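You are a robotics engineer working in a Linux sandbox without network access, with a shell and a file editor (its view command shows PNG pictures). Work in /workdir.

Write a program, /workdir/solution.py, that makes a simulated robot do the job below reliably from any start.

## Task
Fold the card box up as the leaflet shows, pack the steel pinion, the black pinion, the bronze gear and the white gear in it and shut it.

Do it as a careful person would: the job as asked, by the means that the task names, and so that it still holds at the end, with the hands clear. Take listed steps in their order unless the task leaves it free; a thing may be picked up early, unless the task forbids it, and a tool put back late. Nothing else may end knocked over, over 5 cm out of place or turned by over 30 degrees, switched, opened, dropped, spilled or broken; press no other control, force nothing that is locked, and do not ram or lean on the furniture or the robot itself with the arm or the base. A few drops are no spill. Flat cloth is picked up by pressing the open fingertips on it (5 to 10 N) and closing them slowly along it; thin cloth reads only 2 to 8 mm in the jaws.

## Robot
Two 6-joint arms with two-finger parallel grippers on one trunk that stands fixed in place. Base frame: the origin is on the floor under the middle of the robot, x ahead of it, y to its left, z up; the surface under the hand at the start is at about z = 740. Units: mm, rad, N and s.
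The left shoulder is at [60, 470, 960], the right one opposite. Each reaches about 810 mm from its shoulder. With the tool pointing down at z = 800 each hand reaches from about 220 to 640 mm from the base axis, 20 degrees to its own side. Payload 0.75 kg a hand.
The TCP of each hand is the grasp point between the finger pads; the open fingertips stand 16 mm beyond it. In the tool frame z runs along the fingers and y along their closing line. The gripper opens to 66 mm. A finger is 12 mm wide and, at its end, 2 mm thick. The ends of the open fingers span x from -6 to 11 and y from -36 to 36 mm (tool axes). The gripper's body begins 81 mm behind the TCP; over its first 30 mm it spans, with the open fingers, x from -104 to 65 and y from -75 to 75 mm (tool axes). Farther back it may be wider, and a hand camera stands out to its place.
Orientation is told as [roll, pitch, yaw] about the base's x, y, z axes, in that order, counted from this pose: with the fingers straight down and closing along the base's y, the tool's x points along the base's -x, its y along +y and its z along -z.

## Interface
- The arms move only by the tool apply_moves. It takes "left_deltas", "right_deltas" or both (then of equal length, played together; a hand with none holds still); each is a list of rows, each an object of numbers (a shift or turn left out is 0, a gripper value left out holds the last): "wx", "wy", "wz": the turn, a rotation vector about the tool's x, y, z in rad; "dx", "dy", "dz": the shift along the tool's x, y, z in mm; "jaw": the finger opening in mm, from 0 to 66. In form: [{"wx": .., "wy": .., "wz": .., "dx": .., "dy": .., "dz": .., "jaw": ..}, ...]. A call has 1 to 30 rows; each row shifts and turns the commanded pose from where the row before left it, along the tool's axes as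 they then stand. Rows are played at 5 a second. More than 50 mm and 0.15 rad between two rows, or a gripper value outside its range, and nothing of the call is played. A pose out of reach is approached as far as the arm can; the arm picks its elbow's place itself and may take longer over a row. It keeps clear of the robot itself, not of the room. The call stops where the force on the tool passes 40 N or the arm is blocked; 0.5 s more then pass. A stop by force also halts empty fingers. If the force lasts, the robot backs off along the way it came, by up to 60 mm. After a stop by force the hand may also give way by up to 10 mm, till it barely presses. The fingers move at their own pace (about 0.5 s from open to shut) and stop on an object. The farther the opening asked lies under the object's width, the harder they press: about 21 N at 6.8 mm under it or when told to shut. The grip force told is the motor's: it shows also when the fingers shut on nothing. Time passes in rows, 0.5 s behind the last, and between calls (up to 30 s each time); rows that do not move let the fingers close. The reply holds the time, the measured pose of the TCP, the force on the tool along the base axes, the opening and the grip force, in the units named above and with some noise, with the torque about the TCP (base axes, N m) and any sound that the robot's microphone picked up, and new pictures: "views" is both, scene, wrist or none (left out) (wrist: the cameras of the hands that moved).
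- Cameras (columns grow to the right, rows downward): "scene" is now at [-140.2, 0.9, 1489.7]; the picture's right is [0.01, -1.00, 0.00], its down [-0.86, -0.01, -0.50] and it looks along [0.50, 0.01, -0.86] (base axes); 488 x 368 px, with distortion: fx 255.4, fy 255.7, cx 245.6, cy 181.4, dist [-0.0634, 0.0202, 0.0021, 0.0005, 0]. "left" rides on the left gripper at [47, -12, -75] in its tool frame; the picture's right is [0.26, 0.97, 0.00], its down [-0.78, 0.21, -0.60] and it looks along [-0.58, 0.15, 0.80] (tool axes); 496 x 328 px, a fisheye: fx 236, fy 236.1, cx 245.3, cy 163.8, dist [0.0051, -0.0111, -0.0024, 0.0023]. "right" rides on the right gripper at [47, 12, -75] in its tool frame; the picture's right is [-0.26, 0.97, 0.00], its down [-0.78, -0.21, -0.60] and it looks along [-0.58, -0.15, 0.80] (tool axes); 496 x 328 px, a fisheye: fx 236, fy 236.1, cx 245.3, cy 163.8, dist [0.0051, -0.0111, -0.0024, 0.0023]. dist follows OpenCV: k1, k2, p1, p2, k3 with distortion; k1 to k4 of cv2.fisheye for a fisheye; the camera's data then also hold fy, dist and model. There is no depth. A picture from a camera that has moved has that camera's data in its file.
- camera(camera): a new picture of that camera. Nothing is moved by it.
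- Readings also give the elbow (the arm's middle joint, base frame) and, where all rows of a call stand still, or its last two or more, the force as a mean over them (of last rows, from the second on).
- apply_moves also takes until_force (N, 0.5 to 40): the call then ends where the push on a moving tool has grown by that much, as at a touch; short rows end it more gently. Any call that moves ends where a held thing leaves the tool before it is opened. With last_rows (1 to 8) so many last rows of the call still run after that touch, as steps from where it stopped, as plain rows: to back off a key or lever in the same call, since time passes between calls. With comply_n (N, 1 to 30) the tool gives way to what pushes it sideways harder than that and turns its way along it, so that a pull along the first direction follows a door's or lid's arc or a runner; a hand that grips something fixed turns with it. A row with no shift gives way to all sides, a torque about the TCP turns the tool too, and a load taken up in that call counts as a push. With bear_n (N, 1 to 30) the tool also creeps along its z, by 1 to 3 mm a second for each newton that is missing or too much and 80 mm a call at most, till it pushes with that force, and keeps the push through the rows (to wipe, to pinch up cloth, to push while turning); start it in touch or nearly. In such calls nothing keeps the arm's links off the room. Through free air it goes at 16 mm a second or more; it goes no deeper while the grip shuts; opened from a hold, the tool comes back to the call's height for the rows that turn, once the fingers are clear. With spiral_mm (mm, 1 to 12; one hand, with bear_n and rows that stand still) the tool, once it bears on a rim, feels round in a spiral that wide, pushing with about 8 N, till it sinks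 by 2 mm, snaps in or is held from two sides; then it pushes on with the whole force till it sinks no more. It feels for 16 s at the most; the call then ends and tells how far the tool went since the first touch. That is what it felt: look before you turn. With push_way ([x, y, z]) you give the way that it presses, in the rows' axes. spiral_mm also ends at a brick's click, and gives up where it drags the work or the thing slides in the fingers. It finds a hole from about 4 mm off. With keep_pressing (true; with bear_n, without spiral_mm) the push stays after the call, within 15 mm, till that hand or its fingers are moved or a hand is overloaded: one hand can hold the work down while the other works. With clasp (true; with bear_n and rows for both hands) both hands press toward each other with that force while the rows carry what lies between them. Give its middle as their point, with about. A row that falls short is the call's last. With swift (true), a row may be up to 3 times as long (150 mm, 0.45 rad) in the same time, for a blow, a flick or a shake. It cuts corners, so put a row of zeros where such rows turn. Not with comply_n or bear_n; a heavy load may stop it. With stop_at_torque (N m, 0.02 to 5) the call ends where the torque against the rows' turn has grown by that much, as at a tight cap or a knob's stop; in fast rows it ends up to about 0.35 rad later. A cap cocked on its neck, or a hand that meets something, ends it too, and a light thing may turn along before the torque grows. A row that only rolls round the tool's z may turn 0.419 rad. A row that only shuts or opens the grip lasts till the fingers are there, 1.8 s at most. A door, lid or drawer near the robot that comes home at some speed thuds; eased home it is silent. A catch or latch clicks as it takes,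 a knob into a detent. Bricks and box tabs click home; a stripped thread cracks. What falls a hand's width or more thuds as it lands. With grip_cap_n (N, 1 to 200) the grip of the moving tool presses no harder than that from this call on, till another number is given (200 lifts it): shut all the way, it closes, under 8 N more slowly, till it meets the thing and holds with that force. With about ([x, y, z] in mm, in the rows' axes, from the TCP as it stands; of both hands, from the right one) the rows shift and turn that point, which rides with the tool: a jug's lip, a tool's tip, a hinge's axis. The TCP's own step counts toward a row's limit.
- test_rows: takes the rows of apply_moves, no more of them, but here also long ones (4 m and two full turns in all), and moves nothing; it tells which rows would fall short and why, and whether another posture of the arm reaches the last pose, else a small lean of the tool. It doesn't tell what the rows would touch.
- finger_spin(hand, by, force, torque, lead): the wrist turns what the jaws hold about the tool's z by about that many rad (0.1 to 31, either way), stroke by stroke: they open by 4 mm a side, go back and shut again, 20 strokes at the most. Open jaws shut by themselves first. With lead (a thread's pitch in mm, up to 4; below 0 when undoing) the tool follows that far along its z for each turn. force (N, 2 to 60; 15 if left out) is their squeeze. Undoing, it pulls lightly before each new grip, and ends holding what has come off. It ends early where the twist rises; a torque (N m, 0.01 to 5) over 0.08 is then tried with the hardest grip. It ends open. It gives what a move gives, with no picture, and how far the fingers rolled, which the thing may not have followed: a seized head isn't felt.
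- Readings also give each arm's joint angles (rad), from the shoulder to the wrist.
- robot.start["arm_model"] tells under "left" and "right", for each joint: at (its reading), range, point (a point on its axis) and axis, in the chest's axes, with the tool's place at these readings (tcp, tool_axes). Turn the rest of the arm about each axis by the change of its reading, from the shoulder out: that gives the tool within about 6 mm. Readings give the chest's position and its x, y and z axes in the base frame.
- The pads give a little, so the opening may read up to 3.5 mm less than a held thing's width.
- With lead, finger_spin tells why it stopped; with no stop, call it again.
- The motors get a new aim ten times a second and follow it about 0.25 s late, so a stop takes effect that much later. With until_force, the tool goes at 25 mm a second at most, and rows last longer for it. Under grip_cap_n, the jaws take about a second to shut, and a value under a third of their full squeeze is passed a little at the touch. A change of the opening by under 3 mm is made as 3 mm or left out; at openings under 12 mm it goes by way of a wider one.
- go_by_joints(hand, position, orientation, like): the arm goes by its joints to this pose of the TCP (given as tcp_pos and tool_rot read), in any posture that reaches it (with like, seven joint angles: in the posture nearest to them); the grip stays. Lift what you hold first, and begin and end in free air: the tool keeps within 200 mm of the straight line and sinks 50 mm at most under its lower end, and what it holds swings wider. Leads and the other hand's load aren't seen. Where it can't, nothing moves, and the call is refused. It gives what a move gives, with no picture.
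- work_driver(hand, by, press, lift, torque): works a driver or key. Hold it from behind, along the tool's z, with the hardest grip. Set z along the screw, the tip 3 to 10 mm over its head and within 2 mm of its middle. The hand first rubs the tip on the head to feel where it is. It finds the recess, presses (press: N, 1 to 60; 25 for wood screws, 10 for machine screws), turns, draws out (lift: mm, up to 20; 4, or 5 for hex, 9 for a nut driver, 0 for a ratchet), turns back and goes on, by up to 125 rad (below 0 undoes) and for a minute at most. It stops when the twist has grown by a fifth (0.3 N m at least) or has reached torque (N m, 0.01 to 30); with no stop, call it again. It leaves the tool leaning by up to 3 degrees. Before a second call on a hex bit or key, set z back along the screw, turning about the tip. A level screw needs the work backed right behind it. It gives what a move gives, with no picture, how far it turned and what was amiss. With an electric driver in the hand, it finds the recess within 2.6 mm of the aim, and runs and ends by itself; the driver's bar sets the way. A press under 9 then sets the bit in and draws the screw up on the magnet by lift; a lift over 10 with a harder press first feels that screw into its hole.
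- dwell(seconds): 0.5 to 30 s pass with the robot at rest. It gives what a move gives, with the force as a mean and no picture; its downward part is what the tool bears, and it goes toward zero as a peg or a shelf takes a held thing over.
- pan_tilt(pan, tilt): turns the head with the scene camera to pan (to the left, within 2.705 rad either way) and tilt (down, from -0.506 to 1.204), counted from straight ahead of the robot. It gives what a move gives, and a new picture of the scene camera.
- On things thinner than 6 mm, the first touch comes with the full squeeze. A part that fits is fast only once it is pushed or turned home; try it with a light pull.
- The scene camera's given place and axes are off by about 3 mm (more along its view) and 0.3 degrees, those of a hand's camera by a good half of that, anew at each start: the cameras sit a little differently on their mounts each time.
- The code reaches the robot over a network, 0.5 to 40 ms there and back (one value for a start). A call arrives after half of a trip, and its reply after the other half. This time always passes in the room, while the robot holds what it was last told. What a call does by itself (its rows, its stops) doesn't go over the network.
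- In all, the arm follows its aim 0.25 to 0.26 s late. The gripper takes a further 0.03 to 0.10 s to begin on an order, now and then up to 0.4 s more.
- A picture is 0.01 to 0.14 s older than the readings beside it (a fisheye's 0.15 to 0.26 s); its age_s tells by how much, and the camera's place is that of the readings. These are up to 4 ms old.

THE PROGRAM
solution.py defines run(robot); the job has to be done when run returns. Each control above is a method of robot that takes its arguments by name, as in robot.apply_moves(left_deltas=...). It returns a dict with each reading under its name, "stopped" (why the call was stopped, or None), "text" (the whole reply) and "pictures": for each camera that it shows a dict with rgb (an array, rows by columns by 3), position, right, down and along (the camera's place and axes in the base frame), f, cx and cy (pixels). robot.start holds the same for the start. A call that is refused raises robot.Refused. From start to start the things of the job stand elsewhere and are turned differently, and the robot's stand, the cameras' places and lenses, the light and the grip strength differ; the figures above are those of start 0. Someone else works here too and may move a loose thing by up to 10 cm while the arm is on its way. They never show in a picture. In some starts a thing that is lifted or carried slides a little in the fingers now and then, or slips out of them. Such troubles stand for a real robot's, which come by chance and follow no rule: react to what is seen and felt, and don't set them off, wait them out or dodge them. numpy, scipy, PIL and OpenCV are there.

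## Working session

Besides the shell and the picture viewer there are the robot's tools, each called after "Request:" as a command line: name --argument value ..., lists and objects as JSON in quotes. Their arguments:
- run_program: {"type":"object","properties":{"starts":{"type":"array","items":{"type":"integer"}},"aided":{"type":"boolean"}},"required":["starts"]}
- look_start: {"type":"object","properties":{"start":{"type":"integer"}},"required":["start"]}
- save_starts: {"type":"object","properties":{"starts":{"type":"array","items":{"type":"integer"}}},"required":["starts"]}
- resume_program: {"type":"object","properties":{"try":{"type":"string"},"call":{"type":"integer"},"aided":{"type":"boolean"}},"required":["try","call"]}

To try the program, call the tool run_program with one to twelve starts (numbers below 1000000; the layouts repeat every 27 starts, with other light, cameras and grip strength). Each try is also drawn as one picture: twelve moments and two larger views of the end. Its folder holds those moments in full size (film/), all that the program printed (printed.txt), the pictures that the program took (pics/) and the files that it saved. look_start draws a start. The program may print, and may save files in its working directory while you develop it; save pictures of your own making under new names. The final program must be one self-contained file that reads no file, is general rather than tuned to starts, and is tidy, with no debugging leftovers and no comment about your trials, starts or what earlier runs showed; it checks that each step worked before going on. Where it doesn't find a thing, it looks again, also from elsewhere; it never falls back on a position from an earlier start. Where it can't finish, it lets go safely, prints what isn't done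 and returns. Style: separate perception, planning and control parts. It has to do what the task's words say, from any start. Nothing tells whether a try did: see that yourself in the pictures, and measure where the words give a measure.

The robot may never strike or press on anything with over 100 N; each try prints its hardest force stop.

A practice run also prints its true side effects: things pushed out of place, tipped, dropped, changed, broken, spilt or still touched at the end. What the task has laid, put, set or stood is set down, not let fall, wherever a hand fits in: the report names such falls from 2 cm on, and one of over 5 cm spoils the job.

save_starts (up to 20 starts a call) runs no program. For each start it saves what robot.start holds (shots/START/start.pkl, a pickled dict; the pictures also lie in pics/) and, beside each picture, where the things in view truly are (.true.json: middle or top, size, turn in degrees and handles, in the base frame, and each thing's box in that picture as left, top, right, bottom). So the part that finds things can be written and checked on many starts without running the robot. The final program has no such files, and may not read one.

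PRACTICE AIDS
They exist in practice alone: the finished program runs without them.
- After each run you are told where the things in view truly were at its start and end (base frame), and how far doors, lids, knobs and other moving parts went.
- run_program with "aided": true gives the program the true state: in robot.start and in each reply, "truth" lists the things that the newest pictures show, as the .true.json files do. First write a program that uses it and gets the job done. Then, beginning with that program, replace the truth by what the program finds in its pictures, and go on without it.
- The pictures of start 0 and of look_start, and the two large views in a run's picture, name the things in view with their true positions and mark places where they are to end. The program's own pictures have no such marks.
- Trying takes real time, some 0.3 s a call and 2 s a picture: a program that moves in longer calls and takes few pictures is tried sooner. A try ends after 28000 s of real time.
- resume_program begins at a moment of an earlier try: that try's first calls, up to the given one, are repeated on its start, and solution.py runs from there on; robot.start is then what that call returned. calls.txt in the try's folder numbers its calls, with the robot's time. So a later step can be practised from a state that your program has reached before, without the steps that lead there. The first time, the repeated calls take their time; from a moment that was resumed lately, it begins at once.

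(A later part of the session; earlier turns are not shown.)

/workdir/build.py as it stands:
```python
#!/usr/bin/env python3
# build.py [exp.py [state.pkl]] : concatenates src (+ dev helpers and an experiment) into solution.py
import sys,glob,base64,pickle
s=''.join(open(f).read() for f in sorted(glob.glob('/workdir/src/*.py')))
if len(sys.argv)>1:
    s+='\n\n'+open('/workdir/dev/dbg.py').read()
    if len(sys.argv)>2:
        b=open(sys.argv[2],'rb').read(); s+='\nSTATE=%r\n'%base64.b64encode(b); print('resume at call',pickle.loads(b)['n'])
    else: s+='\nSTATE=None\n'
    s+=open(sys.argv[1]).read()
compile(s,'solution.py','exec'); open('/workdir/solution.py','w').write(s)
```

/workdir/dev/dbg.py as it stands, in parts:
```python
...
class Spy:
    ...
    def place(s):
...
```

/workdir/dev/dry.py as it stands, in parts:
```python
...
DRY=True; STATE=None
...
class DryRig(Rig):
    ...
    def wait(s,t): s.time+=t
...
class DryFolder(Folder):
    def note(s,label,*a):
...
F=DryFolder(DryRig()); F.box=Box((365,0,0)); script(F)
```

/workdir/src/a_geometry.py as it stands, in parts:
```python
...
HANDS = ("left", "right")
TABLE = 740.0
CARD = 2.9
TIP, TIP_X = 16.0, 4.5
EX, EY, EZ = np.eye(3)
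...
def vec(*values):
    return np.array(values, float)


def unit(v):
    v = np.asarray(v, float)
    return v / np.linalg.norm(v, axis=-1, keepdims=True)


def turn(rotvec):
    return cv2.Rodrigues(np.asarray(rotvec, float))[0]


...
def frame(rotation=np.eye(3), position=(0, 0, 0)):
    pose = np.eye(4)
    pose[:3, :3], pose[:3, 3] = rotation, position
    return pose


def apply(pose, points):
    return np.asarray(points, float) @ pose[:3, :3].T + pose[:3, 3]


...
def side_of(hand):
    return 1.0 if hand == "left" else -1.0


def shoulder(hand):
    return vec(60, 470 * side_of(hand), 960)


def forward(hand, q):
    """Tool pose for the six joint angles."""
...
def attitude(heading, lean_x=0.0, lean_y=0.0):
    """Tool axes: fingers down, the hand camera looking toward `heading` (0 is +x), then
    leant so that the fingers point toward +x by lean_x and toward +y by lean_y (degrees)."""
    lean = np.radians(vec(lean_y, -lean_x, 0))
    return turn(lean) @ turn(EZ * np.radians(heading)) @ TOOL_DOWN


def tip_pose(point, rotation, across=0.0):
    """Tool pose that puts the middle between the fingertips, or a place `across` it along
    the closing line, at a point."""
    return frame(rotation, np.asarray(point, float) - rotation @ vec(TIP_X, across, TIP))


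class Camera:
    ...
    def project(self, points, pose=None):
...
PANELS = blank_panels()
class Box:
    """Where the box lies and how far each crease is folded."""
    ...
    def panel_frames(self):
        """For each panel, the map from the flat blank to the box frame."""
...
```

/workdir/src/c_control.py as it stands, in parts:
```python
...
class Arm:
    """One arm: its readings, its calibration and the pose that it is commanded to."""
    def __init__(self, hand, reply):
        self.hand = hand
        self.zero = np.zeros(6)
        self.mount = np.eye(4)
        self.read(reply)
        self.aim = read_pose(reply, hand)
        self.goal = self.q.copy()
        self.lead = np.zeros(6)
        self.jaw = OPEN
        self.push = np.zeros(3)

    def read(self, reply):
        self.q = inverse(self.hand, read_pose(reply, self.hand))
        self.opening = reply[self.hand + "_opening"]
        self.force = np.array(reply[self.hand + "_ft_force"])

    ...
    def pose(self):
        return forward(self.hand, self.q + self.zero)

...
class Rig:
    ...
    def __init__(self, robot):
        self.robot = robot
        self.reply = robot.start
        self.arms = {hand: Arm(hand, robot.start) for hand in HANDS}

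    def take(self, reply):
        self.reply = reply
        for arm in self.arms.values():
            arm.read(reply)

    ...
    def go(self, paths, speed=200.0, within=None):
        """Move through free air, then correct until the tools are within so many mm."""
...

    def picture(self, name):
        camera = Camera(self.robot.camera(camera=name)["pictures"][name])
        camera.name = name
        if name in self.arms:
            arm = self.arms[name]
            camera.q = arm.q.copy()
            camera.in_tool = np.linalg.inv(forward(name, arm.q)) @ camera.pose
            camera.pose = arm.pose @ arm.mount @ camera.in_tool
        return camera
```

View /workdir/tmp/a.png

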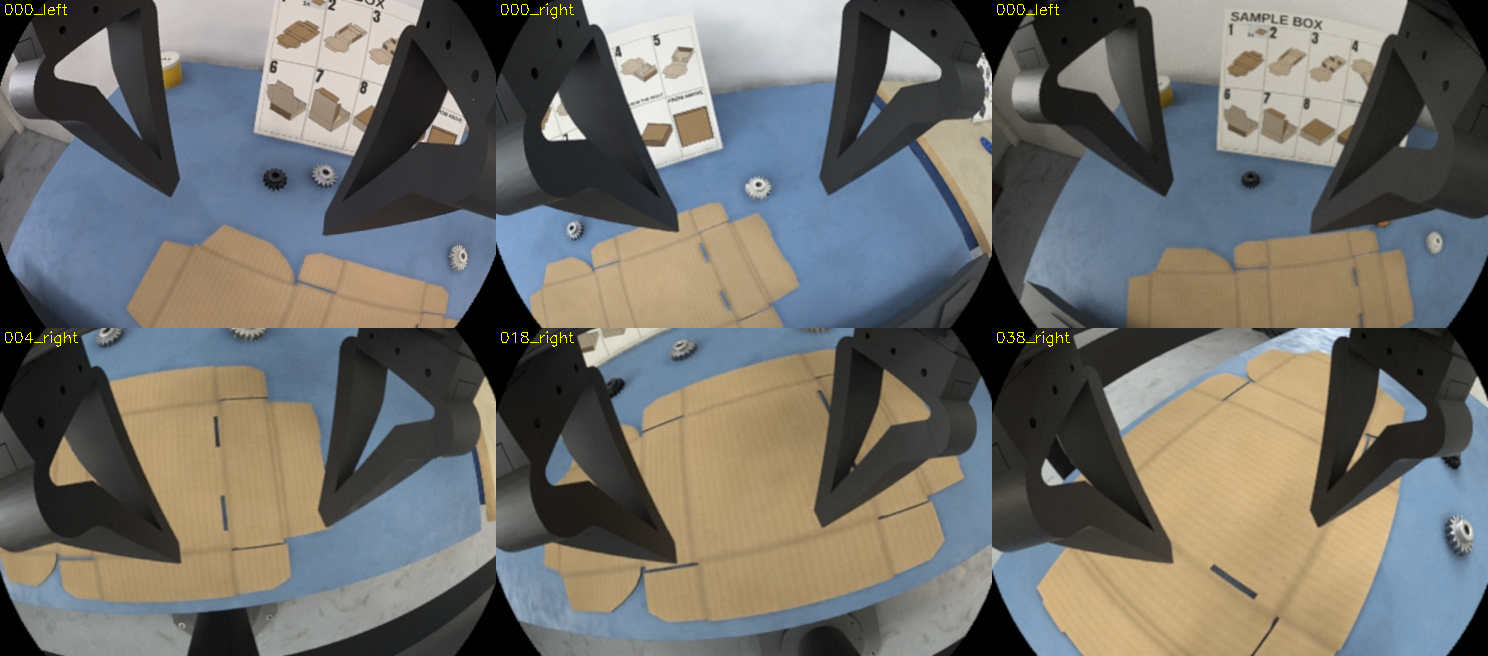

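```bash
cd /workdir && cat > tmp/col.py <<'E'
import pickle,numpy as np,cv2
for cam in ('scene','left','right'):
    rows=[]
    for i in range(27):
        s=pickle.load(open(f'shots/{i}/start.pkl','rb')); f=cv2.GaussianBlur(s['pictures'][cam]['rgb'].astype('f4'),(0,0),0.8)
        S=f.sum(2)+1; c=(f[...,0]-f[...,2])/S; v=S/3
        mat=(c<-0.09)&(v>50); card=(c>0.1)&(v>70)
        if cam=='scene': card[:, 380:]=0; card[:100]=0; rob=np.zeros_like(mat); rob[260:330,150:330]=1
        else: rob=(v<70)&(v>25)&(abs(c)<0.12)
        rows.append([np.median(c[mat]),np.median(v[mat]),np.median(c[card]) if card.sum()>500 else np.nan,np.median(v[card])if card.sum()>500 else np.nan,np.median(c[rob]),np.std(c[rob]),np.median(v[rob])])
    r=np.array(rows); np.set_printoptions(precision=3,suppress=True)
    print(cam,'mat c,v card c,v robot c,sd,v'); print(np.nanmin(r,0)); print(np.nanmax(r,0))
E
python3 tmp/col.py; cat tmp/top.py | head -30; python3 -c "
import numpy as np; p=np.load('/workdir/tmp/poses.npy'); np.set_printoptions(precision=2,suppress=True); print(p[:4])"
```

```text
scene mat c,v card c,v robot c,sd,v
[ -0.188 102.946   0.114 112.428  -0.06    0.002  50.464]
[ -0.098 147.863   0.197 163.98    0.051   0.013  89.995]
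left mat c,v card c,v robot c,sd,v
[ -0.178 108.579   0.103 116.273  -0.045   0.016  40.504]
[ -0.106 163.127   0.177 177.266   0.051   0.029  51.749]
right mat c,v card c,v robot c,sd,v
[ -0.171 117.786   0.103 133.845  -0.047   0.018  38.223]
[ -0.092 171.511   0.189 182.778   0.067   0.03   55.759]
exec(open('/workdir/src/a_geometry.py').read())
import pickle,sys
ims=[]
for k in map(int,sys.argv[1:]):
    st=pickle.load(open(f'/workdir/shots/{k}/start.pkl','rb')); c=Camera(st['pictures']['scene'])
    X,Y=np.meshgrid(np.arange(950,100,-3.3),np.arange(750,-750,-3.3),indexing='ij'); G=np.stack([X,Y,X*0+740],-1)
    uv=c.project(G).astype('f4'); im=cv2.remap(c.rgb,uv[...,0],uv[...,1],cv2.INTER_LINEAR)[...,::-1].copy()
    for x in (200,400,600,800): cv2.line(im,(0,int((950-x)/3.3)),(500,int((950-x)/3.3)),(0,0,255),1)
    for y in (-400,0,400): cv2.line(im,(int((750-y)/3.3),0),(int((750-y)/3.3),300),(0,0,255),1)
    cv2.putText(im,str(k),(3,18),0,0.7,(0,255,255),2); ims.append(im)
while len(ims)%4: ims.append(ims[0]*0)
cv2.imwrite('/workdir/tmp/a.png',np.vstack([np.hstack(ims[r*4:r*4+4]) for r in range(len(ims)//4)]))
[[381.1   27.68  -0.01]
 [321.06  69.91   0.31]
 [268.05  33.23   0.37]
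 [270.35  20.61  -0.12]]
```

```bash
cd /workdir && cat > src/b_perception.py <<'E'


# ----------------------------------------------------------------------------
# Perception: the card's outline against the blue mat
# ----------------------------------------------------------------------------
MAT_HUE = -0.43  # log(red / blue) of the mat once grey is neutral; the card has the opposite


def border_samples(step=5.0):
    """Points round each panel of the flat blank: (panel index, point, outward normal)."""
    owner, points, normals = [], [], []
    for index, (_, _, _, outline) in enumerate(PANELS.values()):
        corners = np.c_[np.array(outline, float), np.full(len(outline), CARD / 2)]
        ends = np.roll(corners, -1, 0)
        winding = np.sign(np.cross(corners, ends)[:, 2].sum())
        for a, b in zip(corners, ends):
            count = int(np.ceil(np.linalg.norm(b - a) / step))
            for share in np.arange(count + 1) / count:
                owner.append(index)
                points.append(a + share * (b - a))
                normals.append(np.cross(unit(b - a), EZ) * winding * (0 < share < 1))
    return np.array(owner), np.array(points), np.array(normals)


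OWNER, BORDER, OUTWARD = border_samples()


def placed(box, points, owner):
    """Points of the flat blank in the base frame, and the axes of their panels."""
    frames = np.array([box.pose @ pose for pose in box.panel_frames().values()])[owner]
    return np.einsum("nij,nj->ni", frames[:, :3, :3], points) + frames[:, :3, 3], frames[:, :3, :3]


def paint(shape, pixels):
    """Mask of the panels whose borders lie at these pixels."""
    mask = np.zeros(shape, np.uint8)
    corners = np.round(pixels * 8).astype(np.int32)
    for index in range(len(PANELS)):
        cv2.fillPoly(mask, [corners[OWNER == index]], 1, shift=3)
    return mask


def sample(image, pixels):
    return map_coordinates(image, [pixels[..., 1], pixels[..., 0]], order=1, cval=0)


def red_gain(rgb):
    """The factor on red that takes out a camera's colour cast, judged by the mat."""
    colour = cv2.GaussianBlur(rgb, (0, 0), 2).reshape(-1, 3).astype(float)
    colour = colour[colour.sum(1) > 210]
    hue = np.log((colour[:, 0] + 1) / (colour[:, 2] + 1))
    return np.exp(MAT_HUE - np.median(hue[hue < np.percentile(hue, 3) + 0.2]))


class View(Camera):
    """A picture with its hue (mat -1, grey 0, card +1) and the warmth that shows their edges."""

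    def __init__(self, data, gain):
        super().__init__(data)
        self.colour = cv2.GaussianBlur(self.rgb.astype(np.float32), (0, 0), 0.6) * np.float32([gain, 1, 1])
        red, blue = self.colour[..., 0], self.colour[..., 2]
        self.hue = np.log((red + 6) / (blue + 6)) / -MAT_HUE
        self.warmth = red - blue
        self.kind = np.sign(self.hue) * (np.abs(self.hue) > 0.5)

    def silhouette(self, box, pose=None):
        return paint(self.hue.shape, self.project(placed(box, BORDER, OWNER)[0], pose))

    def mismatch(self, box):
        """Pixels that show mat where the box should be, less those that show card there."""
        return -(self.kind * self.silhouette(box)).sum()

    def edges(self, box, pose, reach):
        """Look across the box's expected outline, so many pixels each way, for the true one."""
        points, axes = placed(box, BORDER, OWNER)
        outward, toward = np.einsum("nij,nj->ni", axes, OUTWARD), pose[:3, 3] - points
        face = np.sign((axes[:, :, 2] * toward).sum(1))
        depth = face * np.where((outward * toward).sum(1) > 0, -0.25, 0.5) * CARD
        seen = points + depth[:, None] * axes[:, :, 2]
        pixels = self.project(seen, pose)
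        along = self.project(seen + np.cross(outward, axes[:, :, 2]), pose) - pixels
        normal = np.c_[-along[:, 1], along[:, 0]] / (np.linalg.norm(along, axis=1)[:, None] + 1e-9)
        normal *= np.sign(((self.project(seen + outward, pose) - pixels) * normal).sum(1))[:, None]
        mask = paint(self.hue.shape, self.project(points, pose)).astype(np.float32)
        free = sample(mask, pixels + 2.5 * normal) + sample(mask, pixels + 5 * normal) < 0.5
        keep = np.flatnonzero(free & OUTWARD.any(1) & (sample(mask, pixels - 2.5 * normal) > 0.5))
        pixels, normal = pixels[keep], normal[keep]

        span = np.arange(-reach - 3, reach + 3.1, 0.5)
        lines = pixels[:, None] + span[:, None] * normal[:, None]
        hue, warmth = sample(self.hue, lines), sample(self.warmth, lines)
        drop = np.where((hue[:, :-12] > 0.5) & (hue[:, 12:] < -0.5), warmth[:, 4:-8] - warmth[:, 8:-4], 0)
        best = (drop * (1 - 0.5 * np.abs(span[6:-6]) / reach)).argmax(1)
        rows = np.arange(len(keep))
        found = drop[rows, best] > 10
        window = warmth[rows[:, None], best[:, None] + np.arange(13)][found]
        share = np.clip((window - window[:, -1:]) / (window[:, :1] - window[:, -1:]), -0.2, 1.2)
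        offset = span[best[found]] + share.sum(1) / 2 - 0.25
        keep = keep[found]
        return Edges(self, BORDER[keep] + depth[keep, None] * EZ, OWNER[keep],
                     pixels[found] + offset[:, None] * normal[found], normal[found])


class Edges:
    """Points of the blank, and the lines in a picture on which they were found."""

    def __init__(self, view, points, owner, pixels, normals):
        self.view, self.points, self.owner, self.pixels, self.normals = view, points, owner, pixels, normals

    def misses(self, box, pose):
        seen = self.view.project(placed(box, self.points, self.owner)[0], pose)
        return ((seen - self.pixels) * self.normals).sum(1)


def adjust(views, model, spread, reaches):
    """Fit model(values) = (box, camera poses) to the outline in the views.

    Gives the values, their uncertainty and, for each view, how many edge points agree.
    """
    scaled = np.zeros(len(spread))
    for reach in reaches:
        box, poses = model(scaled * spread)
        found = [view.edges(box, pose, reach) for view, pose in zip(views, poses)]

        def misses(x):
            box, poses = model(x * spread)
            return np.concatenate([edges.misses(box, pose) for edges, pose in zip(found, poses)])

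        error = misses(scaled)
        slope = np.array([misses(scaled + 1e-3 * e) - error for e in np.eye(len(spread))]).T / 1e-3
        step = np.zeros(len(spread))
        for _ in range(6):
            weight = 0.5 / (1 + ((error + slope @ step) / max(0.6, reach / 6)) ** 2)
            normal = slope.T @ (slope * weight[:, None]) + np.eye(len(spread))
            step = -np.linalg.solve(normal, slope.T @ (weight * error) + scaled)
        scaled = scaled + step
    box, poses = model(scaled * spread)
    agree = [int((np.abs(edges.misses(box, pose)) < 1).sum()) for edges, pose in zip(found, poses)]
    return scaled * spread, np.sqrt(np.diag(np.linalg.inv(normal))) * spread, agree


def search_box(view, box, turns):
    """The place at which a box of this shape, turned by one of `turns`, best covers the card."""
    cell, corner, size = 4.0, vec(-250, -850), (300, 425)
    grid = np.stack(np.meshgrid(*map(np.arange, size), indexing="ij"), -1) * cell + corner
    ground = sample(view.kind, view.project(np.dstack([grid, np.full(size, TABLE)])))
    ground[grid[..., 0] < 50] = 0
    eye, half, best = view.pose[:3, 3], 95, (-np.inf, None)
    for yaw in box.place[2] + np.radians(turns):
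        points = placed(Box((*box.place[:2], yaw), box.angles), BORDER, OWNER)[0]
        shadow = eye + (points - eye) * (TABLE - eye[2]) / (points[:, 2:] - eye[2])
        inside = paint((2 * half + 1,) * 2, (shadow[:, 1::-1] - box.place[1::-1]) / cell + half)
        pattern = 2.0 * inside - cv2.dilate(inside, np.ones((9, 9)))
        scores = cv2.matchTemplate(ground, pattern.astype(np.float32), cv2.TM_CCORR)
        cells = np.unravel_index(scores.argmax(), scores.shape)
        if scores.max() > best[0]:
            best = scores.max(), (*((np.array(cells) + half) * cell + corner), yaw)
    return Box(best[1], box.angles)


def nudge(values):
    """A small shift (mm) and turn (rad) as a pose."""
    return frame(turn(values[3:]), values[:3])


def calibrate(box, scene, views):
    """Joint zeros and camera mounts that make all pictures of the flat blank agree.

    Gives the box, {camera: mount error}, {hand: joint zeros} and each view's agreeing points.
    """
    def unpack(values):
        mounts = dict(zip(("scene", *HANDS), map(nudge, values[3:21].reshape(3, 6))))
        return Box(box.place + values[:3]), mounts, dict(zip(HANDS, values[21:].reshape(2, 6)))

    def model(values):
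        blank, mounts, zeros = unpack(values)
        return blank, [scene.given @ mounts["scene"]] + [
            forward(view.name, view.q + zeros[view.name]) @ view.given @ mounts[view.name] for view in views]

    mount = vec(2, 2, 3, 0.004, 0.004, 0.004)
    spread = np.r_[10, 10, 0.03, mount, 0.5 * mount, 0.5 * mount, np.full(12, 0.05)]
    values, _, agree = adjust([scene, *views], model, spread, (40, 40, 30, 20, 12, 6, 4, 3))
    return (*unpack(values), agree)
E
python3 - <<'E'
import re
p='/workdir/src/c_control.py'; s=open(p).read()
s=s.replace('''        self.zero = np.zeros(6)
        self.mount = np.eye(4)
''','''        self.zero = np.zeros(6)
''')
s=s.replace('''        self.arms = {hand: Arm(hand, robot.start) for hand in HANDS}
''','''        self.arms = {hand: Arm(hand, robot.start) for hand in HANDS}
        self.mounts = {name: np.eye(4) for name in ("scene", *HANDS)}
        self.gains = {name: red_gain(robot.start["pictures"][name]["rgb"]) for name in self.mounts}
''') if False else s.replace('''        self.arms = {hand: Arm(hand, robot.start) for hand in HANDS}
''','''        self.arms = {hand: Arm(hand, robot.start) for hand in HANDS}
        self.mounts = {name: np.eye(4) for name in ("scene", *HANDS)}
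        self.gains = {}
''')
i=s.index('    def picture(self, name):')
s=s[:i]+'''    def picture(self, name):
        """A new view; `given` is the camera's nominal pose, on its hand if it rides on one."""
        data = self.robot.camera(camera=name)["pictures"][name]
        if name not in self.gains:
            self.gains[name] = red_gain(data["rgb"])
        view = View(data, self.gains[name])
        view.name, view.given, carrier = name, view.pose, np.eye(4)
        if name in self.arms:
            view.q, carrier = self.arms[name].q.copy(), self.arms[name].pose
            view.given = np.linalg.inv(forward(name, view.q)) @ view.pose
        view.pose = carrier @ view.given @ self.mounts[name]
        return view
'''
open(p,'w').write(s)
E
cat > tmp/t1.py <<'E'
import glob,pickle,time
exec(''.join(open(f).read() for f in sorted(glob.glob('/workdir/src/*.py'))))
np.set_printoptions(precision=2,suppress=True,linewidth=200)
P=np.load('/workdir/tmp/poses.npy')
for i in range(27):
    s=pickle.load(open(f'/workdir/shots/{i}/start.pkl','rb')); d=s['pictures']['scene']; v=View(d,red_gain(d['rgb']))
    t=time.time(); b=search_box(v,Box((350,0,0)),np.arange(-180,180,4)); t1=time.time()-t
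    val,sd,ag=adjust([v],lambda x:(Box(b.place+x),[v.pose]),vec(10,10,0.05),(6,3,2))
    print(i,P[i],(b.place-P[i])*[1,1,57.3],(b.place+val-P[i])*[1,1,57.3],sd*[1,1,57.3],ag,'%.2f'%t1,s['head pan, tilt'],[round(red_gain(s['pictures'][c]['rgb']),2) for c in s['pictures']])
E
python3 tmp/t1.py
```

```text
0 [381.1   27.68  -0.01] [ 0.9  -5.68  0.52] [-2.02 -5.04 -0.41] [0.53 0.56 0.18] [280] 0.41 [0.014, 1.044] [np.float64(0.97), np.float64(0.96), np.float64(1.0)]
1 [321.06  69.91   0.31] [ 4.94  0.09 -1.51] [0.3  3.06 0.37] [0.82 0.75 0.26] [175] 0.37 [-0.325, 1.038] [np.float64(1.0), np.float64(0.99), np.float64(0.93)]
2 [268.05  33.23   0.37] [13.95  0.77 -1.  ] [ 8.17  1.13 -0.14] [0.84 0.99 0.31] [138] 0.36 [0.232, 1.117] [np.float64(0.96), np.float64(0.9), np.float64(0.9)]
3 [270.35  20.61  -0.12] [ 7.65  5.39 -0.95] [5.79 4.25 0.36] [0.7  0.77 0.22] [168] 0.35 [0.003, 0.96] [np.float64(0.85), np.float64(0.94), np.float64(0.97)]
4 [ 314.28 -127.77   -0.07] [-0.28  1.77 -0.09] [-1.07  1.98  0.02] [0.7  0.62 0.22] [184] 0.34 [0.161, 1.019] [np.float64(1.01), np.float64(1.0), np.float64(0.94)]
5 [ 311.09 -100.35   -0.41] [ 2.91  6.35 -0.73] [ 1.08  4.75 -0.41] [0.84 0.82 0.26] [193] 0.36 [0.061, 1.126] [np.float64(1.04), np.float64(0.95), np.float64(0.98)]
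6 [307.1  -43.66   0.52] [ 2.9  -2.34 -1.65] [ 0.79 -0.82 -0.09] [0.74 0.85 0.26] [160] 0.35 [0.086, 0.815] [np.float64(1.05), np.float64(0.99), np.float64(0.99)]
7 [332.37 -45.82   0.2 ] [ 5.63 -0.18  0.65] [3.96 1.14 0.27] [0.9  0.75 0.28] [173] 0.35 [-0.335, 0.894] [np.float64(1.1), np.float64(1.05), np.float64(1.07)]
8 [296.77 -61.55   0.04] [9.23 3.55 1.68] [ 1.47  4.15 -0.19] [0.96 0.89 0.32] [167] 0.36 [-0.255, 0.993] [np.float64(1.02), np.float64(1.03), np.float64(1.03)]
9 [288.52  -8.33  -0.51] [ 1.48 -5.67  1.09] [-3.09 -3.21 -0.16] [0.83 0.9  0.25] [189] 0.35 [0.346, 1.159] [np.float64(1.15), np.float64(1.09), np.float64(1.07)]
10 [327.88 144.75  -0.19] [-1.88  5.25 -1.15] [-3.26  4.74  0.23] [0.83 0.81 0.24] [210] 0.35 [0.012, 0.799] [np.float64(0.9), np.float64(0.92), np.float64(0.89)]
11 [ 342.05 -102.94    0.16] [-4.05  8.94 -1.36] [-4.6   9.27  0.  ] [0.64 0.57 0.21] [187] 0.36 [0.096, 1.091] [np.float64(1.01), np.float64(0.97), np.float64(0.98)]
12 [315.09 109.13   0.28] [ 6.91  8.87 -0.11] [ 3.18  9.03 -0.13] [0.63 0.7  0.21] [156] 0.37 [-0.117, 0.871] [np.float64(1.02), np.float64(0.98), np.float64(0.94)]
13 [ 367.99 -176.82    0.24] [-5.99  2.82 -1.51] [-5.21  5.26  0.16] [0.74 0.75 0.26] [209] 0.35 [-0.063, 1.08] [np.float64(0.91), np.float64(0.96), np.float64(0.92)]
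14 [ 350.11 -101.11    0.06] [ 3.89 -0.89  0.46] [-0.01  1.66  0.05] [0.84 0.69 0.25] [205] 0.35 [-0.394, 0.916] [np.float64(0.92), np.float64(0.82), np.float64(0.95)]
15 [310.28 -10.73   0.11] [-0.28  0.73 -2.02] [-1.58  0.05 -0.22] [0.76 0.78 0.26] [179] 0.34 [0.267, 1.068] [np.float64(0.98), np.float64(0.93), np.float64(1.12)]
16 [328.11  12.02   0.27] [9.89 1.98 0.78] [ 7.42  2.19 -0.23] [0.74 0.79 0.25] [178] 0.34 [0.255, 1.065] [np.float64(1.05), np.float64(1.03), np.float64(0.96)]
17 [316.26  77.96   0.58] [ 5.74  4.04 -1.43] [ 2.64  3.57 -0.17] [0.82 0.87 0.29] [162] 0.36 [-0.122, 1.028] [np.float64(1.08), np.float64(1.02), np.float64(1.03)]
18 [268.77 -21.84  -0.3 ] [9.23 3.84 1.29] [3.   3.13 0.21] [0.77 0.8  0.24] [172] 0.35 [-0.052, 1.004] [np.float64(1.03), np.float64(1.02), np.float64(1.07)]
19 [ 330.12 -117.2    -0.28] [3.88 3.2  0.05] [ 2.22  4.59 -0.11] [0.78 0.66 0.23] [214] 0.37 [-0.187, 0.859] [np.float64(1.08), np.float64(1.09), np.float64(0.98)]
20 [339.02 -80.61   0.01] [-1.02  6.61 -0.85] [-2.1   6.28  0.14] [0.8  0.71 0.23] [195] 0.37 [-0.288, 1.089] [np.float64(1.01), np.float64(0.86), np.float64(0.94)]
21 [326.9   -9.43  -0.47] [ 3.1   3.43 -1.15] [ 2.04  1.61 -0.56] [0.69 0.69 0.21] [208] 0.38 [-0.257, 0.878] [np.float64(0.98), np.float64(0.98), np.float64(0.9)]
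22 [321.04 -92.54  -0.01] [12.96 -5.46  0.6 ] [ 8.97 -2.47  0.34] [0.85 0.93 0.26] [191] 0.36 [-0.283, 0.915] [np.float64(0.99), np.float64(0.93), np.float64(0.95)]
23 [347.24  81.82  -0.43] [10.76  0.18  0.62] [8.71 1.35 0.38] [0.66 0.75 0.21] [225] 0.34 [-0.195, 0.927] [np.float64(0.97), np.float64(0.97), np.float64(0.96)]
24 [357.75  -7.53   0.55] [0.25 5.53 0.44] [-1.65  5.57  0.14] [0.82 0.9  0.27] [188] 0.35 [-0.094, 1.066] [np.float64(1.0), np.float64(0.93), np.float64(0.93)]
25 [288.59 119.21   0.45] [ 9.41  6.79 -1.78] [4.56 5.91 0.1 ] [0.74 0.77 0.26] [154] 0.36 [-0.021, 1.018] [np.float64(1.0), np.float64(1.01), np.float64(0.98)]
26 [275.19 -37.14  -0.19] [ 2.81  7.14 -1.34] [ 0.91  5.09 -0.24] [0.73 0.69 0.23] [175] 0.36 [0.122, 0.92] [np.float64(1.03), np.float64(1.01), np.float64(0.99)]
```

```bash
cd /workdir && cat > dev/s1.py <<'E'
def viewpoint(hand,target,rotation,far):
    s=side_of(hand)
    return frame(rotation, target-rotation@(vec(47,-12*s,-75)+far*unit((-0.58,0.15*s,0.8))))
def home(hand): return tip_pose((310,450*side_of(hand),TABLE+170),attitude(0))
SURVEY=[(0,-20,0,280,0),(0,-20,30,240,60),(45,-15,-10,250,0),(90,5,-15,260,0),(130,10,-5,260,-40),(90,-15,15,300,60),(0,10,10,290,0),(-45,-10,15,240,0),(-90,0,26,230,0),(-130,5,15,250,40),(-90,-15,5,270,-60),(0,-5,45,240,0)]
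def script(F):
    rig=F.rig; out=[]
    if not DRY:
        rig.take(rig.robot.pan_tilt(pan=0.0,tilt=0.95))
        for a in rig.arms.values(): a.zero=np.zeros(6)
    rig.go({h:[home(h)] for h in HANDS}); F.note('home')
    scene=rig.picture('scene')
    box=F.box if DRY else search_box(scene,Box((350,0,0)),np.arange(-180,180,4))
    mid=apply(box.pose,(0,60,0)); mid[0]=max(mid[0],340)
    for h in HANDS:
        s=side_of(h)
        for hd,lx,ly,far,dy in SURVEY:
            T=viewpoint(h,mid+vec(0,s*(dy+20),0),attitude(-s*hd,lx,-s*ly),far)
            try: rig.go({h:[T]},300); 
            except Failure as e: print(hd,e); continue
            if DRY: F.note('%s%d %d'%(h[0],hd,apply(T,EZ*TIP)[2]-740))
            else: rig.wait(0.5); out.append(rig.picture(h)); out[-1].key=(hd,lx,ly)
        rig.go({h:[home(h)]},300)
    if DRY: return
    s2=rig.picture('scene')
    pickle.dump(dict(views=[{k:v for k,v in o.__dict__.items() if k not in('hue','warmth','kind','colour')} for o in [scene,s2]+out],box=box.place,truth=rig.robot.truth,true=rig.robot.place(),gains=rig.gains),open('survey.pkl','wb'))
E
python3 dev/dry.py dev/s1.py
```

```text
home       t  3 hands 100 plate 124 table 217 reach 514 q4 1.1-1.5 roll 0.9 
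l0 164     t  6 hands 100 plate 124 table 202 reach 546 q4 1.1-1.6 roll 0.9 
l0 123     t  8 hands 100 plate 116 table 129 reach 485 q4 1.1-1.3 roll 0.7 
l45 135    t 10 hands 100 plate 104 table 138 reach 515 q4 1.1-1.5 roll 0.6 
l90 137    t 13 hands 100 plate  98 table 173 reach 508 q4 1.1-1.5 roll 0.5 
l130 131   t 15 hands 100 plate 106 table 170 reach 482 q4 1.1-1.3 roll 1.3 
l90 114    t 17 hands 100 plate 124 table 140 reach 460 q4 1.1-1.1 roll 1.5 
l0 121     t 21 hands 100 plate  35 table 141 reach 397 q4 0.7-1.1 roll 1.3 
l-45 125   t 24 hands 100 plate  48 table 157 reach 510 q4 0.8-1.1 roll 1.5 
l-90 121   t 26 hands 100 plate 123 table 155 reach 501 q4 0.8-1.1 roll 2.1 
l-130 127  t 28 hands 100 plate 124 table 156 reach 495 q4 0.8-1.1 roll 2.9 
-90 the left arm cannot reach [432. -34. 879.]
l0 95      t 33 hands 100 plate  61 table  90 reach 469 q4 0.4-1.1 roll 2.7 
0 the right arm cannot reach [307.  70. 920.]
r0 123     t 40 hands 100 plate  66 table 111 reach 453 q4 0.7-1.1 roll 1.1 
45 the right arm cannot reach [314.  13. 890.]
r90 137    t 44 hands 100 plate  98 table 135 reach 568 q4 1.1-1.6 roll 0.6 
r130 131   t 46 hands 100 plate 106 table 170 reach 577 q4 1.1-1.6 roll 1.2 
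r90 114    t 49 hands 100 plate 124 table 140 reach 550 q4 1.1-1.4 roll 1.2 
r0 121     t 52 hands 100 plate  35 table 141 reach 509 q4 0.8-1.1 roll 1.4 
-45 the right arm cannot reach [339.  88. 881.]
r-90 121   t 56 hands 100 plate  42 table 151 reach 567 q4 1.0-1.1 roll 2.4 
-130 the right arm cannot reach [436.  23. 883.]
-90 the right arm cannot reach [402. 112. 877.]
r0 95      t 60 hands 100 plate  61 table  90 reach 539 q4 0.5-1.1 roll 2.2 
```

```bash
cd /workdir && python3 - <<'E'
p='/workdir/dev/s1.py'; s=open(p).read()
s=s.replace('''    return frame(rotation, target-rotation@(vec(47,-12*s,-75)+far*unit((-0.58,0.15*s,0.8))))
''','''    pose=frame(rotation, target-rotation@(vec(47,-12*s,-75)+far*unit((-0.58,0.15*s,0.8))))
    while np.linalg.norm(apply(pose,-200*EZ)-shoulder(hand))>555: pose[1,3]+=5*s
    return pose
''').replace('(-90,-15,5,270,-60)','(-70,-15,5,270,-30)').replace('(-130,5,15,250,40)','(-115,5,15,250,40)')
open(p,'w').write(s)
E
python3 dev/dry.py dev/s1.py | cut -c1-80 | awk 'NR>9'; ./build.py dev/s1.py
```

```text
l-90 121   t 26 hands 100 plate 123 table 155 reach 501 q4 0.8-1.1 roll 2.1 
l-115 130  t 28 hands 100 plate 124 table 159 reach 496 q4 0.8-1.1 roll 2.7 
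l-70 132   t 30 hands 100 plate 124 table 164 reach 552 q4 1.1-1.5 roll 2.5 
l0 95      t 33 hands 100 plate  61 table  90 reach 512 q4 0.6-1.3 roll 1.8 
r0 164     t 40 hands 100 plate  66 table 111 reach 554 q4 0.7-1.6 roll 1.1 
r0 123     t 42 hands 100 plate 116 table 129 reach 519 q4 1.0-1.4 roll 0.8 
r45 135    t 44 hands 100 plate 104 table 138 reach 555 q4 1.1-1.7 roll 0.6 
r90 137    t 46 hands 100 plate  98 table 173 reach 559 q4 1.1-1.7 roll 0.5 
r130 131   t 49 hands 100 plate 106 table 170 reach 553 q4 1.1-1.5 roll 1.2 
r90 114    t 51 hands 100 plate 124 table 140 reach 531 q4 1.1-1.3 roll 1.2 
r0 121     t 55 hands 100 plate  35 table 141 reach 509 q4 0.8-1.1 roll 1.4 
r-45 125   t 58 hands 100 plate  48 table 157 reach 553 q4 1.0-1.2 roll 1.7 
r-90 121   t 60 hands 100 plate 123 table 155 reach 555 q4 1.0-1.2 roll 2.4 
r-115 130  t 62 hands 100 plate 124 table 159 reach 554 q4 1.0-1.1 roll 2.9 
r-70 132   t 64 hands 100 plate 124 table 164 reach 552 q4 1.1-1.5 roll 2.6 
r0 95      t 67 hands 100 plate  61 table  90 reach 524 q4 0.5-1.3 roll 1.8 
```

Request:
run_program --starts '[0,2,13,17]' --aided true

```text
start 0: the program ran to its end; ended at 96 s after 81 calls; force stops 0; side effects: none; picture: runs/054_start0/film.png
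truly, at the start (base frame, mm): card box middle [381.0, 28.0, 741.0], turned 0.0 degrees; steel pinion middle [606.0, 103.0, 749.0], turned -39.0 degrees; card box inside top [381.0, 29.0, 743.0], turned 0.0 degrees; black pinion middle [591.0, 231.0, 749.0], turned 88.0 degrees; bronze gear middle [583.0, 299.0, 749.0], turned -73.0 degrees; white gear middle [583.0, -101.0, 749.0], turned 9.0 degrees; card box front wall middle [380.0, -81.0, 741.0], turned to -0.0 degrees (shut 90.0, open 0.0); card box wall top middle [380.0, -110.0, 741.0], turned to -0.0 degrees (shut 90.0, open 0.0); card box inner wall middle [380.0, -140.0, 741.0], turned to -0.0 degrees (shut 90.0, open 0.0); card box left front ear middle [272.0, -79.0, 741.0], turned to -0.0 degrees (shut 90.0, open 0.0); card box left side middle [273.0, 29.0, 741.0], turned to -0.0 degrees (shut 90.0, open 0.0); card box right front ear middle [488.0, -81.0, 741.0], turned to -0.0 degrees (shut 90.0, open 0.0); card box lid middle [383.0, 239.0, 741.0], turned to 0.0 degrees (shut 90.0, open 0.0); card box back wall middle [382.0, 136.0, 741.0], turned to -0.0 degrees (shut 90.0, open 0.0); card box right side middle [489.0, 27.0, 741.0], turned to -0.0 degrees (shut 90.0, open 0.0); card box left lid wing middle [285.0, 243.0, 741.0], turned to 0.0 degrees (shut 90.0, open 0.0)
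truly, at the end (base frame, mm): card box middle [381.0, 28.0, 741.0], turned 0.0 degrees; steel pinion middle [606.0, 103.0, 749.0], turned -39.0 degrees; card box inside top [381.0, 29.0, 743.0], turned 0.0 degrees; black pinion middle [591.0, 231.0, 749.0], turned 88.0 degrees; bronze gear middle [583.0, 299.0, 749.0], turned -73.0 degrees; white gear middle [583.0, -101.0, 749.0], turned 9.0 degrees; card box lid flap middle [383.0, 337.0, 741.0], turned to 0.0 degrees (shut 90.0, open 0.0); card box left lid wing middle [285.0, 243.0, 741.0], turned to 0.0 degrees (shut 90.0, open 0.0); card box lid middle [383.0, 239.0, 741.0], turned to 0.0 degrees (shut 90.0, open 0.0); card box right lid wing middle [480.0, 242.0, 741.0], turned to 0.0 degrees (shut 90.0, open 0.0); card box inner wall middle [380.0, -140.0, 741.0], turned to -0.0 degrees (shut 90.0, open 0.0); card box left back ear middle [274.0, 136.0, 741.0], turned to 0.0 degrees (shut 90.0, open 0.0); card box back wall middle [382.0, 136.0, 741.0], turned to -0.0 degrees (shut 90.0, open 0.0); card box wall top middle [380.0, -110.0, 741.0], turned to -0.0 degrees (shut 90.0, open 0.0); card box right back ear middle [490.0, 134.0, 741.0], turned to 0.0 degrees (shut 90.0, open 0.0); card box left front ear middle [272.0, -79.0, 741.0], turned to -0.0 degrees (shut 90.0, open 0.0)
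truly, parts that move: card box front wall turns from 90 (shut) to 0 (open) degrees: -0 at the start, -0 to -0 on the way, -0 at the end; card box wall top turns from 90 (shut) to 0 (open) degrees: -0 at the start, -0 to -0 on the way, -0 at the end; card box inner wall turns from 90 (shut) to 0 (open) degrees: -0 at the start, -0 to -0 on the way, -0 at the end; card box left front ear turns from 90 (shut) to 0 (open) degrees: -0 at the start, -0 to -0 on the way, -0 at the end; card box left side turns from 90 (shut) to 0 (open) degrees: -0 at the start, -0 to -0 on the way, -0 at the end; card box right front ear turns from 90 (shut) to 0 (open) degrees: -0 at the start, -0 to -0 on the way, -0 at the end; card box lid turns from 90 (shut) to 0 (open) degrees: 0 at the start, 0 to 0 on the way, 0 at the end; card box back wall turns from 90 (shut) to 0 (open) degrees: -0 at the start, -0 to -0 on the way, -0 at the end
#2 home  box(381,28,741|0.0 t0) 
#81 end  box(381,28,741|0.0 t0) 
== state end at call 81

start 2: the program ran to its end; ended at 98 s after 81 calls; force stops 0; side effects: none; picture: runs/054_start2/film.png
truly, at the start (base frame, mm): card box middle [268.0, 33.0, 741.0], turned 21.0 degrees; steel pinion middle [494.0, 300.0, 749.0], turned -160.0 degrees; card box inside top [268.0, 35.0, 743.0], turned 21.0 degrees; black pinion middle [488.0, 176.0, 749.0], turned 0.0 degrees; bronze gear middle [506.0, 25.0, 749.0], turned 29.0 degrees; white gear middle [505.0, -100.0, 749.0], turned -116.0 degrees; card box right back ear middle [330.0, 173.0, 741.0], turned to 0.0 degrees (shut 90.0, open 0.0); card box right lid wing middle [282.0, 269.0, 741.0], turned to 0.0 degrees (shut 90.0, open 0.0); card box front wall middle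 [307.0, -68.0, 741.0], turned to -0.0 degrees (shut 90.0, open 0.0); card box right side middle [369.0, 72.0, 741.0], turned to -0.0 degrees (shut 90.0, open 0.0); card box wall top middle [318.0, -96.0, 741.0], turned to -0.0 degrees (shut 90.0, open 0.0); card box back wall middle [229.0, 134.0, 741.0], turned to -0.0 degrees (shut 90.0, open 0.0); card box inner wall middle [328.0, -123.0, 741.0], turned to -0.0 degrees (shut 90.0, open 0.0); card box left front ear middle [206.0, -106.0, 741.0], turned to -0.0 degrees (shut 90.0, open 0.0); card box lid middle [192.0, 230.0, 741.0], turned to -0.0 degrees (shut 90.0, open 0.0); card box left side middle [167.0, -6.0, 741.0], turned to -0.0 degrees (shut 90.0, open 0.0)
truly, at the end (base frame, mm): card box middle [268.0, 33.0, 741.0], turned 21.0 degrees; steel pinion middle [494.0, 300.0, 749.0], turned -160.0 degrees; card box inside top [268.0, 35.0, 743.0], turned 21.0 degrees; black pinion middle [488.0, 176.0, 749.0], turned 0.0 degrees; bronze gear middle [506.0, 25.0, 749.0], turned 29.0 degrees; white gear middle [505.0, -100.0, 749.0], turned -116.0 degrees; card box right lid wing middle [282.0, 269.0, 741.0], turned to 0.0 degrees (shut 90.0, open 0.0); card box lid flap middle [157.0, 322.0, 741.0], turned to 0.0 degrees (shut 90.0, open 0.0); card box lid middle [192.0, 230.0, 741.0], turned to -0.0 degrees (shut 90.0, open 0.0); card box right back ear middle [330.0, 173.0, 741.0], turned to 0.0 degrees (shut 90.0, open 0.0); card box inner wall middle [328.0, -123.0, 741.0], turned to -0.0 degrees (shut 90.0, open 0.0); card box back wall middle [229.0, 134.0, 741.0], turned to -0.0 degrees (shut 90.0, open 0.0); card box wall top middle [318.0, -96.0, 741.0], turned to -0.0 degrees (shut 90.0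, open 0.0); card box left front ear middle [206.0, -106.0, 741.0], turned to -0.0 degrees (shut 90.0, open 0.0); card box front wall middle [307.0, -68.0, 741.0], turned to -0.0 degrees (shut 90.0, open 0.0); card box right side middle [369.0, 72.0, 741.0], turned to -0.0 degrees (shut 90.0, open 0.0)
truly, parts that move: card box right back ear turns from 90 (shut) to 0 (open) degrees: 0 at the start, 0 to 0 on the way, 0 at the end; card box right lid wing turns from 90 (shut) to 0 (open) degrees: 0 at the start, 0 to 0 on the way, 0 at the end; card box front wall turns from 90 (shut) to 0 (open) degrees: -0 at the start, -0 to -0 on the way, -0 at the end; card box right side turns from 90 (shut) to 0 (open) degrees: -0 at the start, -0 to -0 on the way, -0 at the end; card box wall top turns from 90 (shut) to 0 (open) degrees: -0 at the start, -0 to -0 on the way, -0 at the end; card box back wall turns from 90 (shut) to 0 (open) degrees: -0 at the start, -0 to -0 on the way, -0 at the end; card box inner wall turns from 90 (shut) to 0 (open) degrees: -0 at the start, -0 to -0 on the way, -0 at the end; card box left front ear turns from 90 (shut) to 0 (open) degrees: -0 at the start, -0 to -0 on the way, -0 at the end
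#2 home  box(268,33,741|20.9 t0) 
#81 end  box(268,33,741|20.9 t0) 
== state end at call 81

start 13: the program ran to its end; ended at 95 s after 81 calls; force stops 0; side effects: none; picture: runs/054_start13/film.png
truly, at the start (base frame, mm): card box middle [368.0, -177.0, 741.0], turned 14.0 degrees; steel pinion middle [568.0, 171.0, 749.0], turned -148.0 degrees; card box inside top [368.0, -175.0, 743.0], turned 14.0 degrees; black pinion middle [603.0, 52.0, 749.0], turned -98.0 degrees; bronze gear middle [583.0, -49.0, 749.0], turned -64.0 degrees; white gear middle [568.0, -163.0, 749.0], turned -59.0 degrees; card box front wall middle [394.0, -282.0, 741.0], turned to -0.0 degrees (shut 90.0, open 0.0); card box wall top middle [401.0, -311.0, 741.0], turned to -0.0 degrees (shut 90.0, open 0.0); card box inner wall middle [407.0, -340.0, 741.0], turned to -0.0 degrees (shut 90.0, open 0.0); card box right front ear middle [498.0, -256.0, 741.0], turned to -0.0 degrees (shut 90.0, open 0.0); card box left front ear middle [288.0, -307.0, 741.0], turned to -0.0 degrees (shut 90.0, open 0.0); card box right side middle [473.0, -151.0, 741.0], turned to -0.0 degrees (shut 90.0, open 0.0); card box left side middle [263.0, -202.0, 741.0], turned to -0.0 degrees (shut 90.0, open 0.0); card box back wall middle [343.0, -72.0, 741.0], turned to -0.0 degrees (shut 90.0, open 0.0); card box right back ear middle [448.0, -47.0, 741.0], turned to 0.0 degrees (shut 90.0, open 0.0); card box left back ear middle [238.0, -98.0, 741.0], turned to 0.0 degrees (shut 90.0, open 0.0)
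truly, at the end (base frame, mm): card box middle [368.0, -177.0, 741.0], turned 14.0 degrees; steel pinion middle [568.0, 171.0, 749.0], turned -148.0 degrees; card box inside top [368.0, -175.0, 743.0], turned 14.0 degrees; black pinion middle [603.0, 52.0, 749.0], turned -98.0 degrees; bronze gear middle [583.0, -49.0, 749.0], turned -64.0 degrees; white gear middle [568.0, -163.0, 749.0], turned -59.0 degrees; card box inner wall middle [407.0, -340.0, 741.0], turned to -0.0 degrees (shut 90.0, open 0.0); card box left front ear middle [288.0, -307.0, 741.0], turned to -0.0 degrees (shut 90.0, open 0.0); card box wall top middle [401.0, -311.0, 741.0], turned to -0.0 degrees (shut 90.0, open 0.0); card box front wall middle [394.0, -282.0, 741.0], turned to -0.0 degrees (shut 90.0, open 0.0); card box left side middle [263.0, -202.0, 741.0], turned to -0.0 degrees (shut 90.0, open 0.0); card box right front ear middle [498.0, -256.0, 741.0], turned to -0.0 degrees (shut 90.0, open 0.0); card box lid flap middle [295.0, 124.0, 741.0], turned to 0.0 degrees (shut 90.0, open 0.0); card box right side middle [473.0, -151.0, 741.0], turned to -0.0 degrees (shut 90.0, open 0.0); card box left back ear middle [238.0, -98.0, 741.0], turned to 0.0 degrees (shut 90.0, open 0.0); card box back wall middle [343.0, -72.0, 741.0], turned to -0.0 degrees (shut 90.0, open 0.0)
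truly, parts that move: card box front wall turns from 90 (shut) to 0 (open) degrees: -0 at the start, -0 to -0 on the way, -0 at the end; card box wall top turns from 90 (shut) to 0 (open) degrees: -0 at the start, -0 to -0 on the way, -0 at the end; card box inner wall turns from 90 (shut) to 0 (open) degrees: -0 at the start, -0 to -0 on the way, -0 at the end; card box right front ear turns from 90 (shut) to 0 (open) degrees: -0 at the start, -0 to -0 on the way, -0 at the end; card box left front ear turns from 90 (shut) to 0 (open) degrees: -0 at the start, -0 to -0 on the way, -0 at the end; card box right side turns from 90 (shut) to 0 (open) degrees: -0 at the start, -0 to -0 on the way, -0 at the end; card box left side turns from 90 (shut) to 0 (open) degrees: -0 at the start, -0 to -0 on the way, -0 at the end; card box back wall turns from 90 (shut) to 0 (open) degrees: -0 at the start, -0 to -0 on the way, -0 at the end
#2 home  box(368,-177,741|13.5 t0) 
#81 end  box(368,-177,741|13.5 t0) 
== state end at call 81

start 17: the program ran to its end; ended at 96 s after 81 calls; force stops 0; side effects: none; picture: runs/054_start17/film.png
truly, at the start (base frame, mm): card box middle [316.0, 78.0, 741.0], turned 33.0 degrees; steel pinion middle [522.0, 225.0, 749.0], turned -134.0 degrees; card box inside top [315.0, 79.0, 743.0], turned 33.0 degrees; black pinion middle [506.0, 82.0, 749.0], turned 122.0 degrees; bronze gear middle [513.0, -49.0, 749.0], turned -73.0 degrees; white gear middle [538.0, -154.0, 749.0], turned -90.0 degrees; card box wall top middle [392.0, -37.0, 741.0], turned to -0.0 degrees (shut 90.0, open 0.0); card box left front ear middle [286.0, -71.0, 741.0], turned to -0.0 degrees (shut 90.0, open 0.0); card box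 inner wall middle [409.0, -62.0, 741.0], turned to -0.0 degrees (shut 90.0, open 0.0); card box front wall middle [376.0, -12.0, 741.0], turned to -0.0 degrees (shut 90.0, open 0.0); card box left side middle [226.0, 18.0, 741.0], turned to -0.0 degrees (shut 90.0, open 0.0); card box right front ear middle [466.0, 48.0, 741.0], turned to -0.0 degrees (shut 90.0, open 0.0); card box back wall middle [257.0, 168.0, 741.0], turned to -0.0 degrees (shut 90.0, open 0.0); card box right back ear middle [347.0, 227.0, 741.0], turned to 0.0 degrees (shut 90.0, open 0.0); card box right side middle [407.0, 138.0, 741.0], turned to -0.0 degrees (shut 90.0, open 0.0); card box lid middle [200.0, 254.0, 741.0], turned to -0.0 degrees (shut 90.0, open 0.0)
truly, at the end (base frame, mm): card box middle [316.0, 78.0, 741.0], turned 33.0 degrees; steel pinion middle [522.0, 225.0, 749.0], turned -134.0 degrees; card box inside top [315.0, 79.0, 743.0], turned 33.0 degrees; black pinion middle [506.0, 82.0, 749.0], turned 122.0 degrees; bronze gear middle [513.0, -49.0, 749.0], turned -73.0 degrees; white gear middle [538.0, -154.0, 749.0], turned -90.0 degrees; card box right lid wing middle [279.0, 311.0, 741.0], turned to 0.0 degrees (shut 90.0, open 0.0); card box lid flap middle [146.0, 336.0, 741.0], turned to 0.0 degrees (shut 90.0, open 0.0); card box right back ear middle [347.0, 227.0, 741.0], turned to 0.0 degrees (shut 90.0, open 0.0); card box lid middle [200.0, 254.0, 741.0], turned to -0.0 degrees (shut 90.0, open 0.0); card box back wall middle [257.0, 168.0, 741.0], turned to -0.0 degrees (shut 90.0, open 0.0); card box right side middle [407.0, 138.0, 741.0], turned to -0.0 degrees (shut 90.0, open 0.0); card box left front ear middle [286.0, -71.0, 741.0], turned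 to -0.0 degrees (shut 90.0, open 0.0); card box inner wall middle [409.0, -62.0, 741.0], turned to -0.0 degrees (shut 90.0, open 0.0)
truly, parts that move: card box wall top turns from 90 (shut) to 0 (open) degrees: -0 at the start, -0 to -0 on the way, -0 at the end; card box left front ear turns from 90 (shut) to 0 (open) degrees: -0 at the start, -0 to -0 on the way, -0 at the end; card box inner wall turns from 90 (shut) to 0 (open) degrees: -0 at the start, -0 to -0 on the way, -0 at the end; card box front wall turns from 90 (shut) to 0 (open) degrees: -0 at the start, -0 to -0 on the way, -0 at the end; card box left side turns from 90 (shut) to 0 (open) degrees: -0 at the start, -0 to -0 on the way, -0 at the end; card box right front ear turns from 90 (shut) to 0 (open) degrees: -0 at the start, -0 to -0 on the way, -0 at the end; card box back wall turns from 90 (shut) to 0 (open) degrees: -0 at the start, -0 to -0 on the way, -0 at the end; card box right back ear turns from 90 (shut) to 0 (open) degrees: 0 at the start, 0 to 0 on the way, 0 at the end
#2 home  box(316,78,741|33.5 t0) 
#81 end  box(316,78,741|33.5 t0) 
== state end at call 81
```

```bash
cd /workdir; ls runs | tail -5
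```

```text
053_start0
054_start0
054_start13
054_start17
054_start2
```

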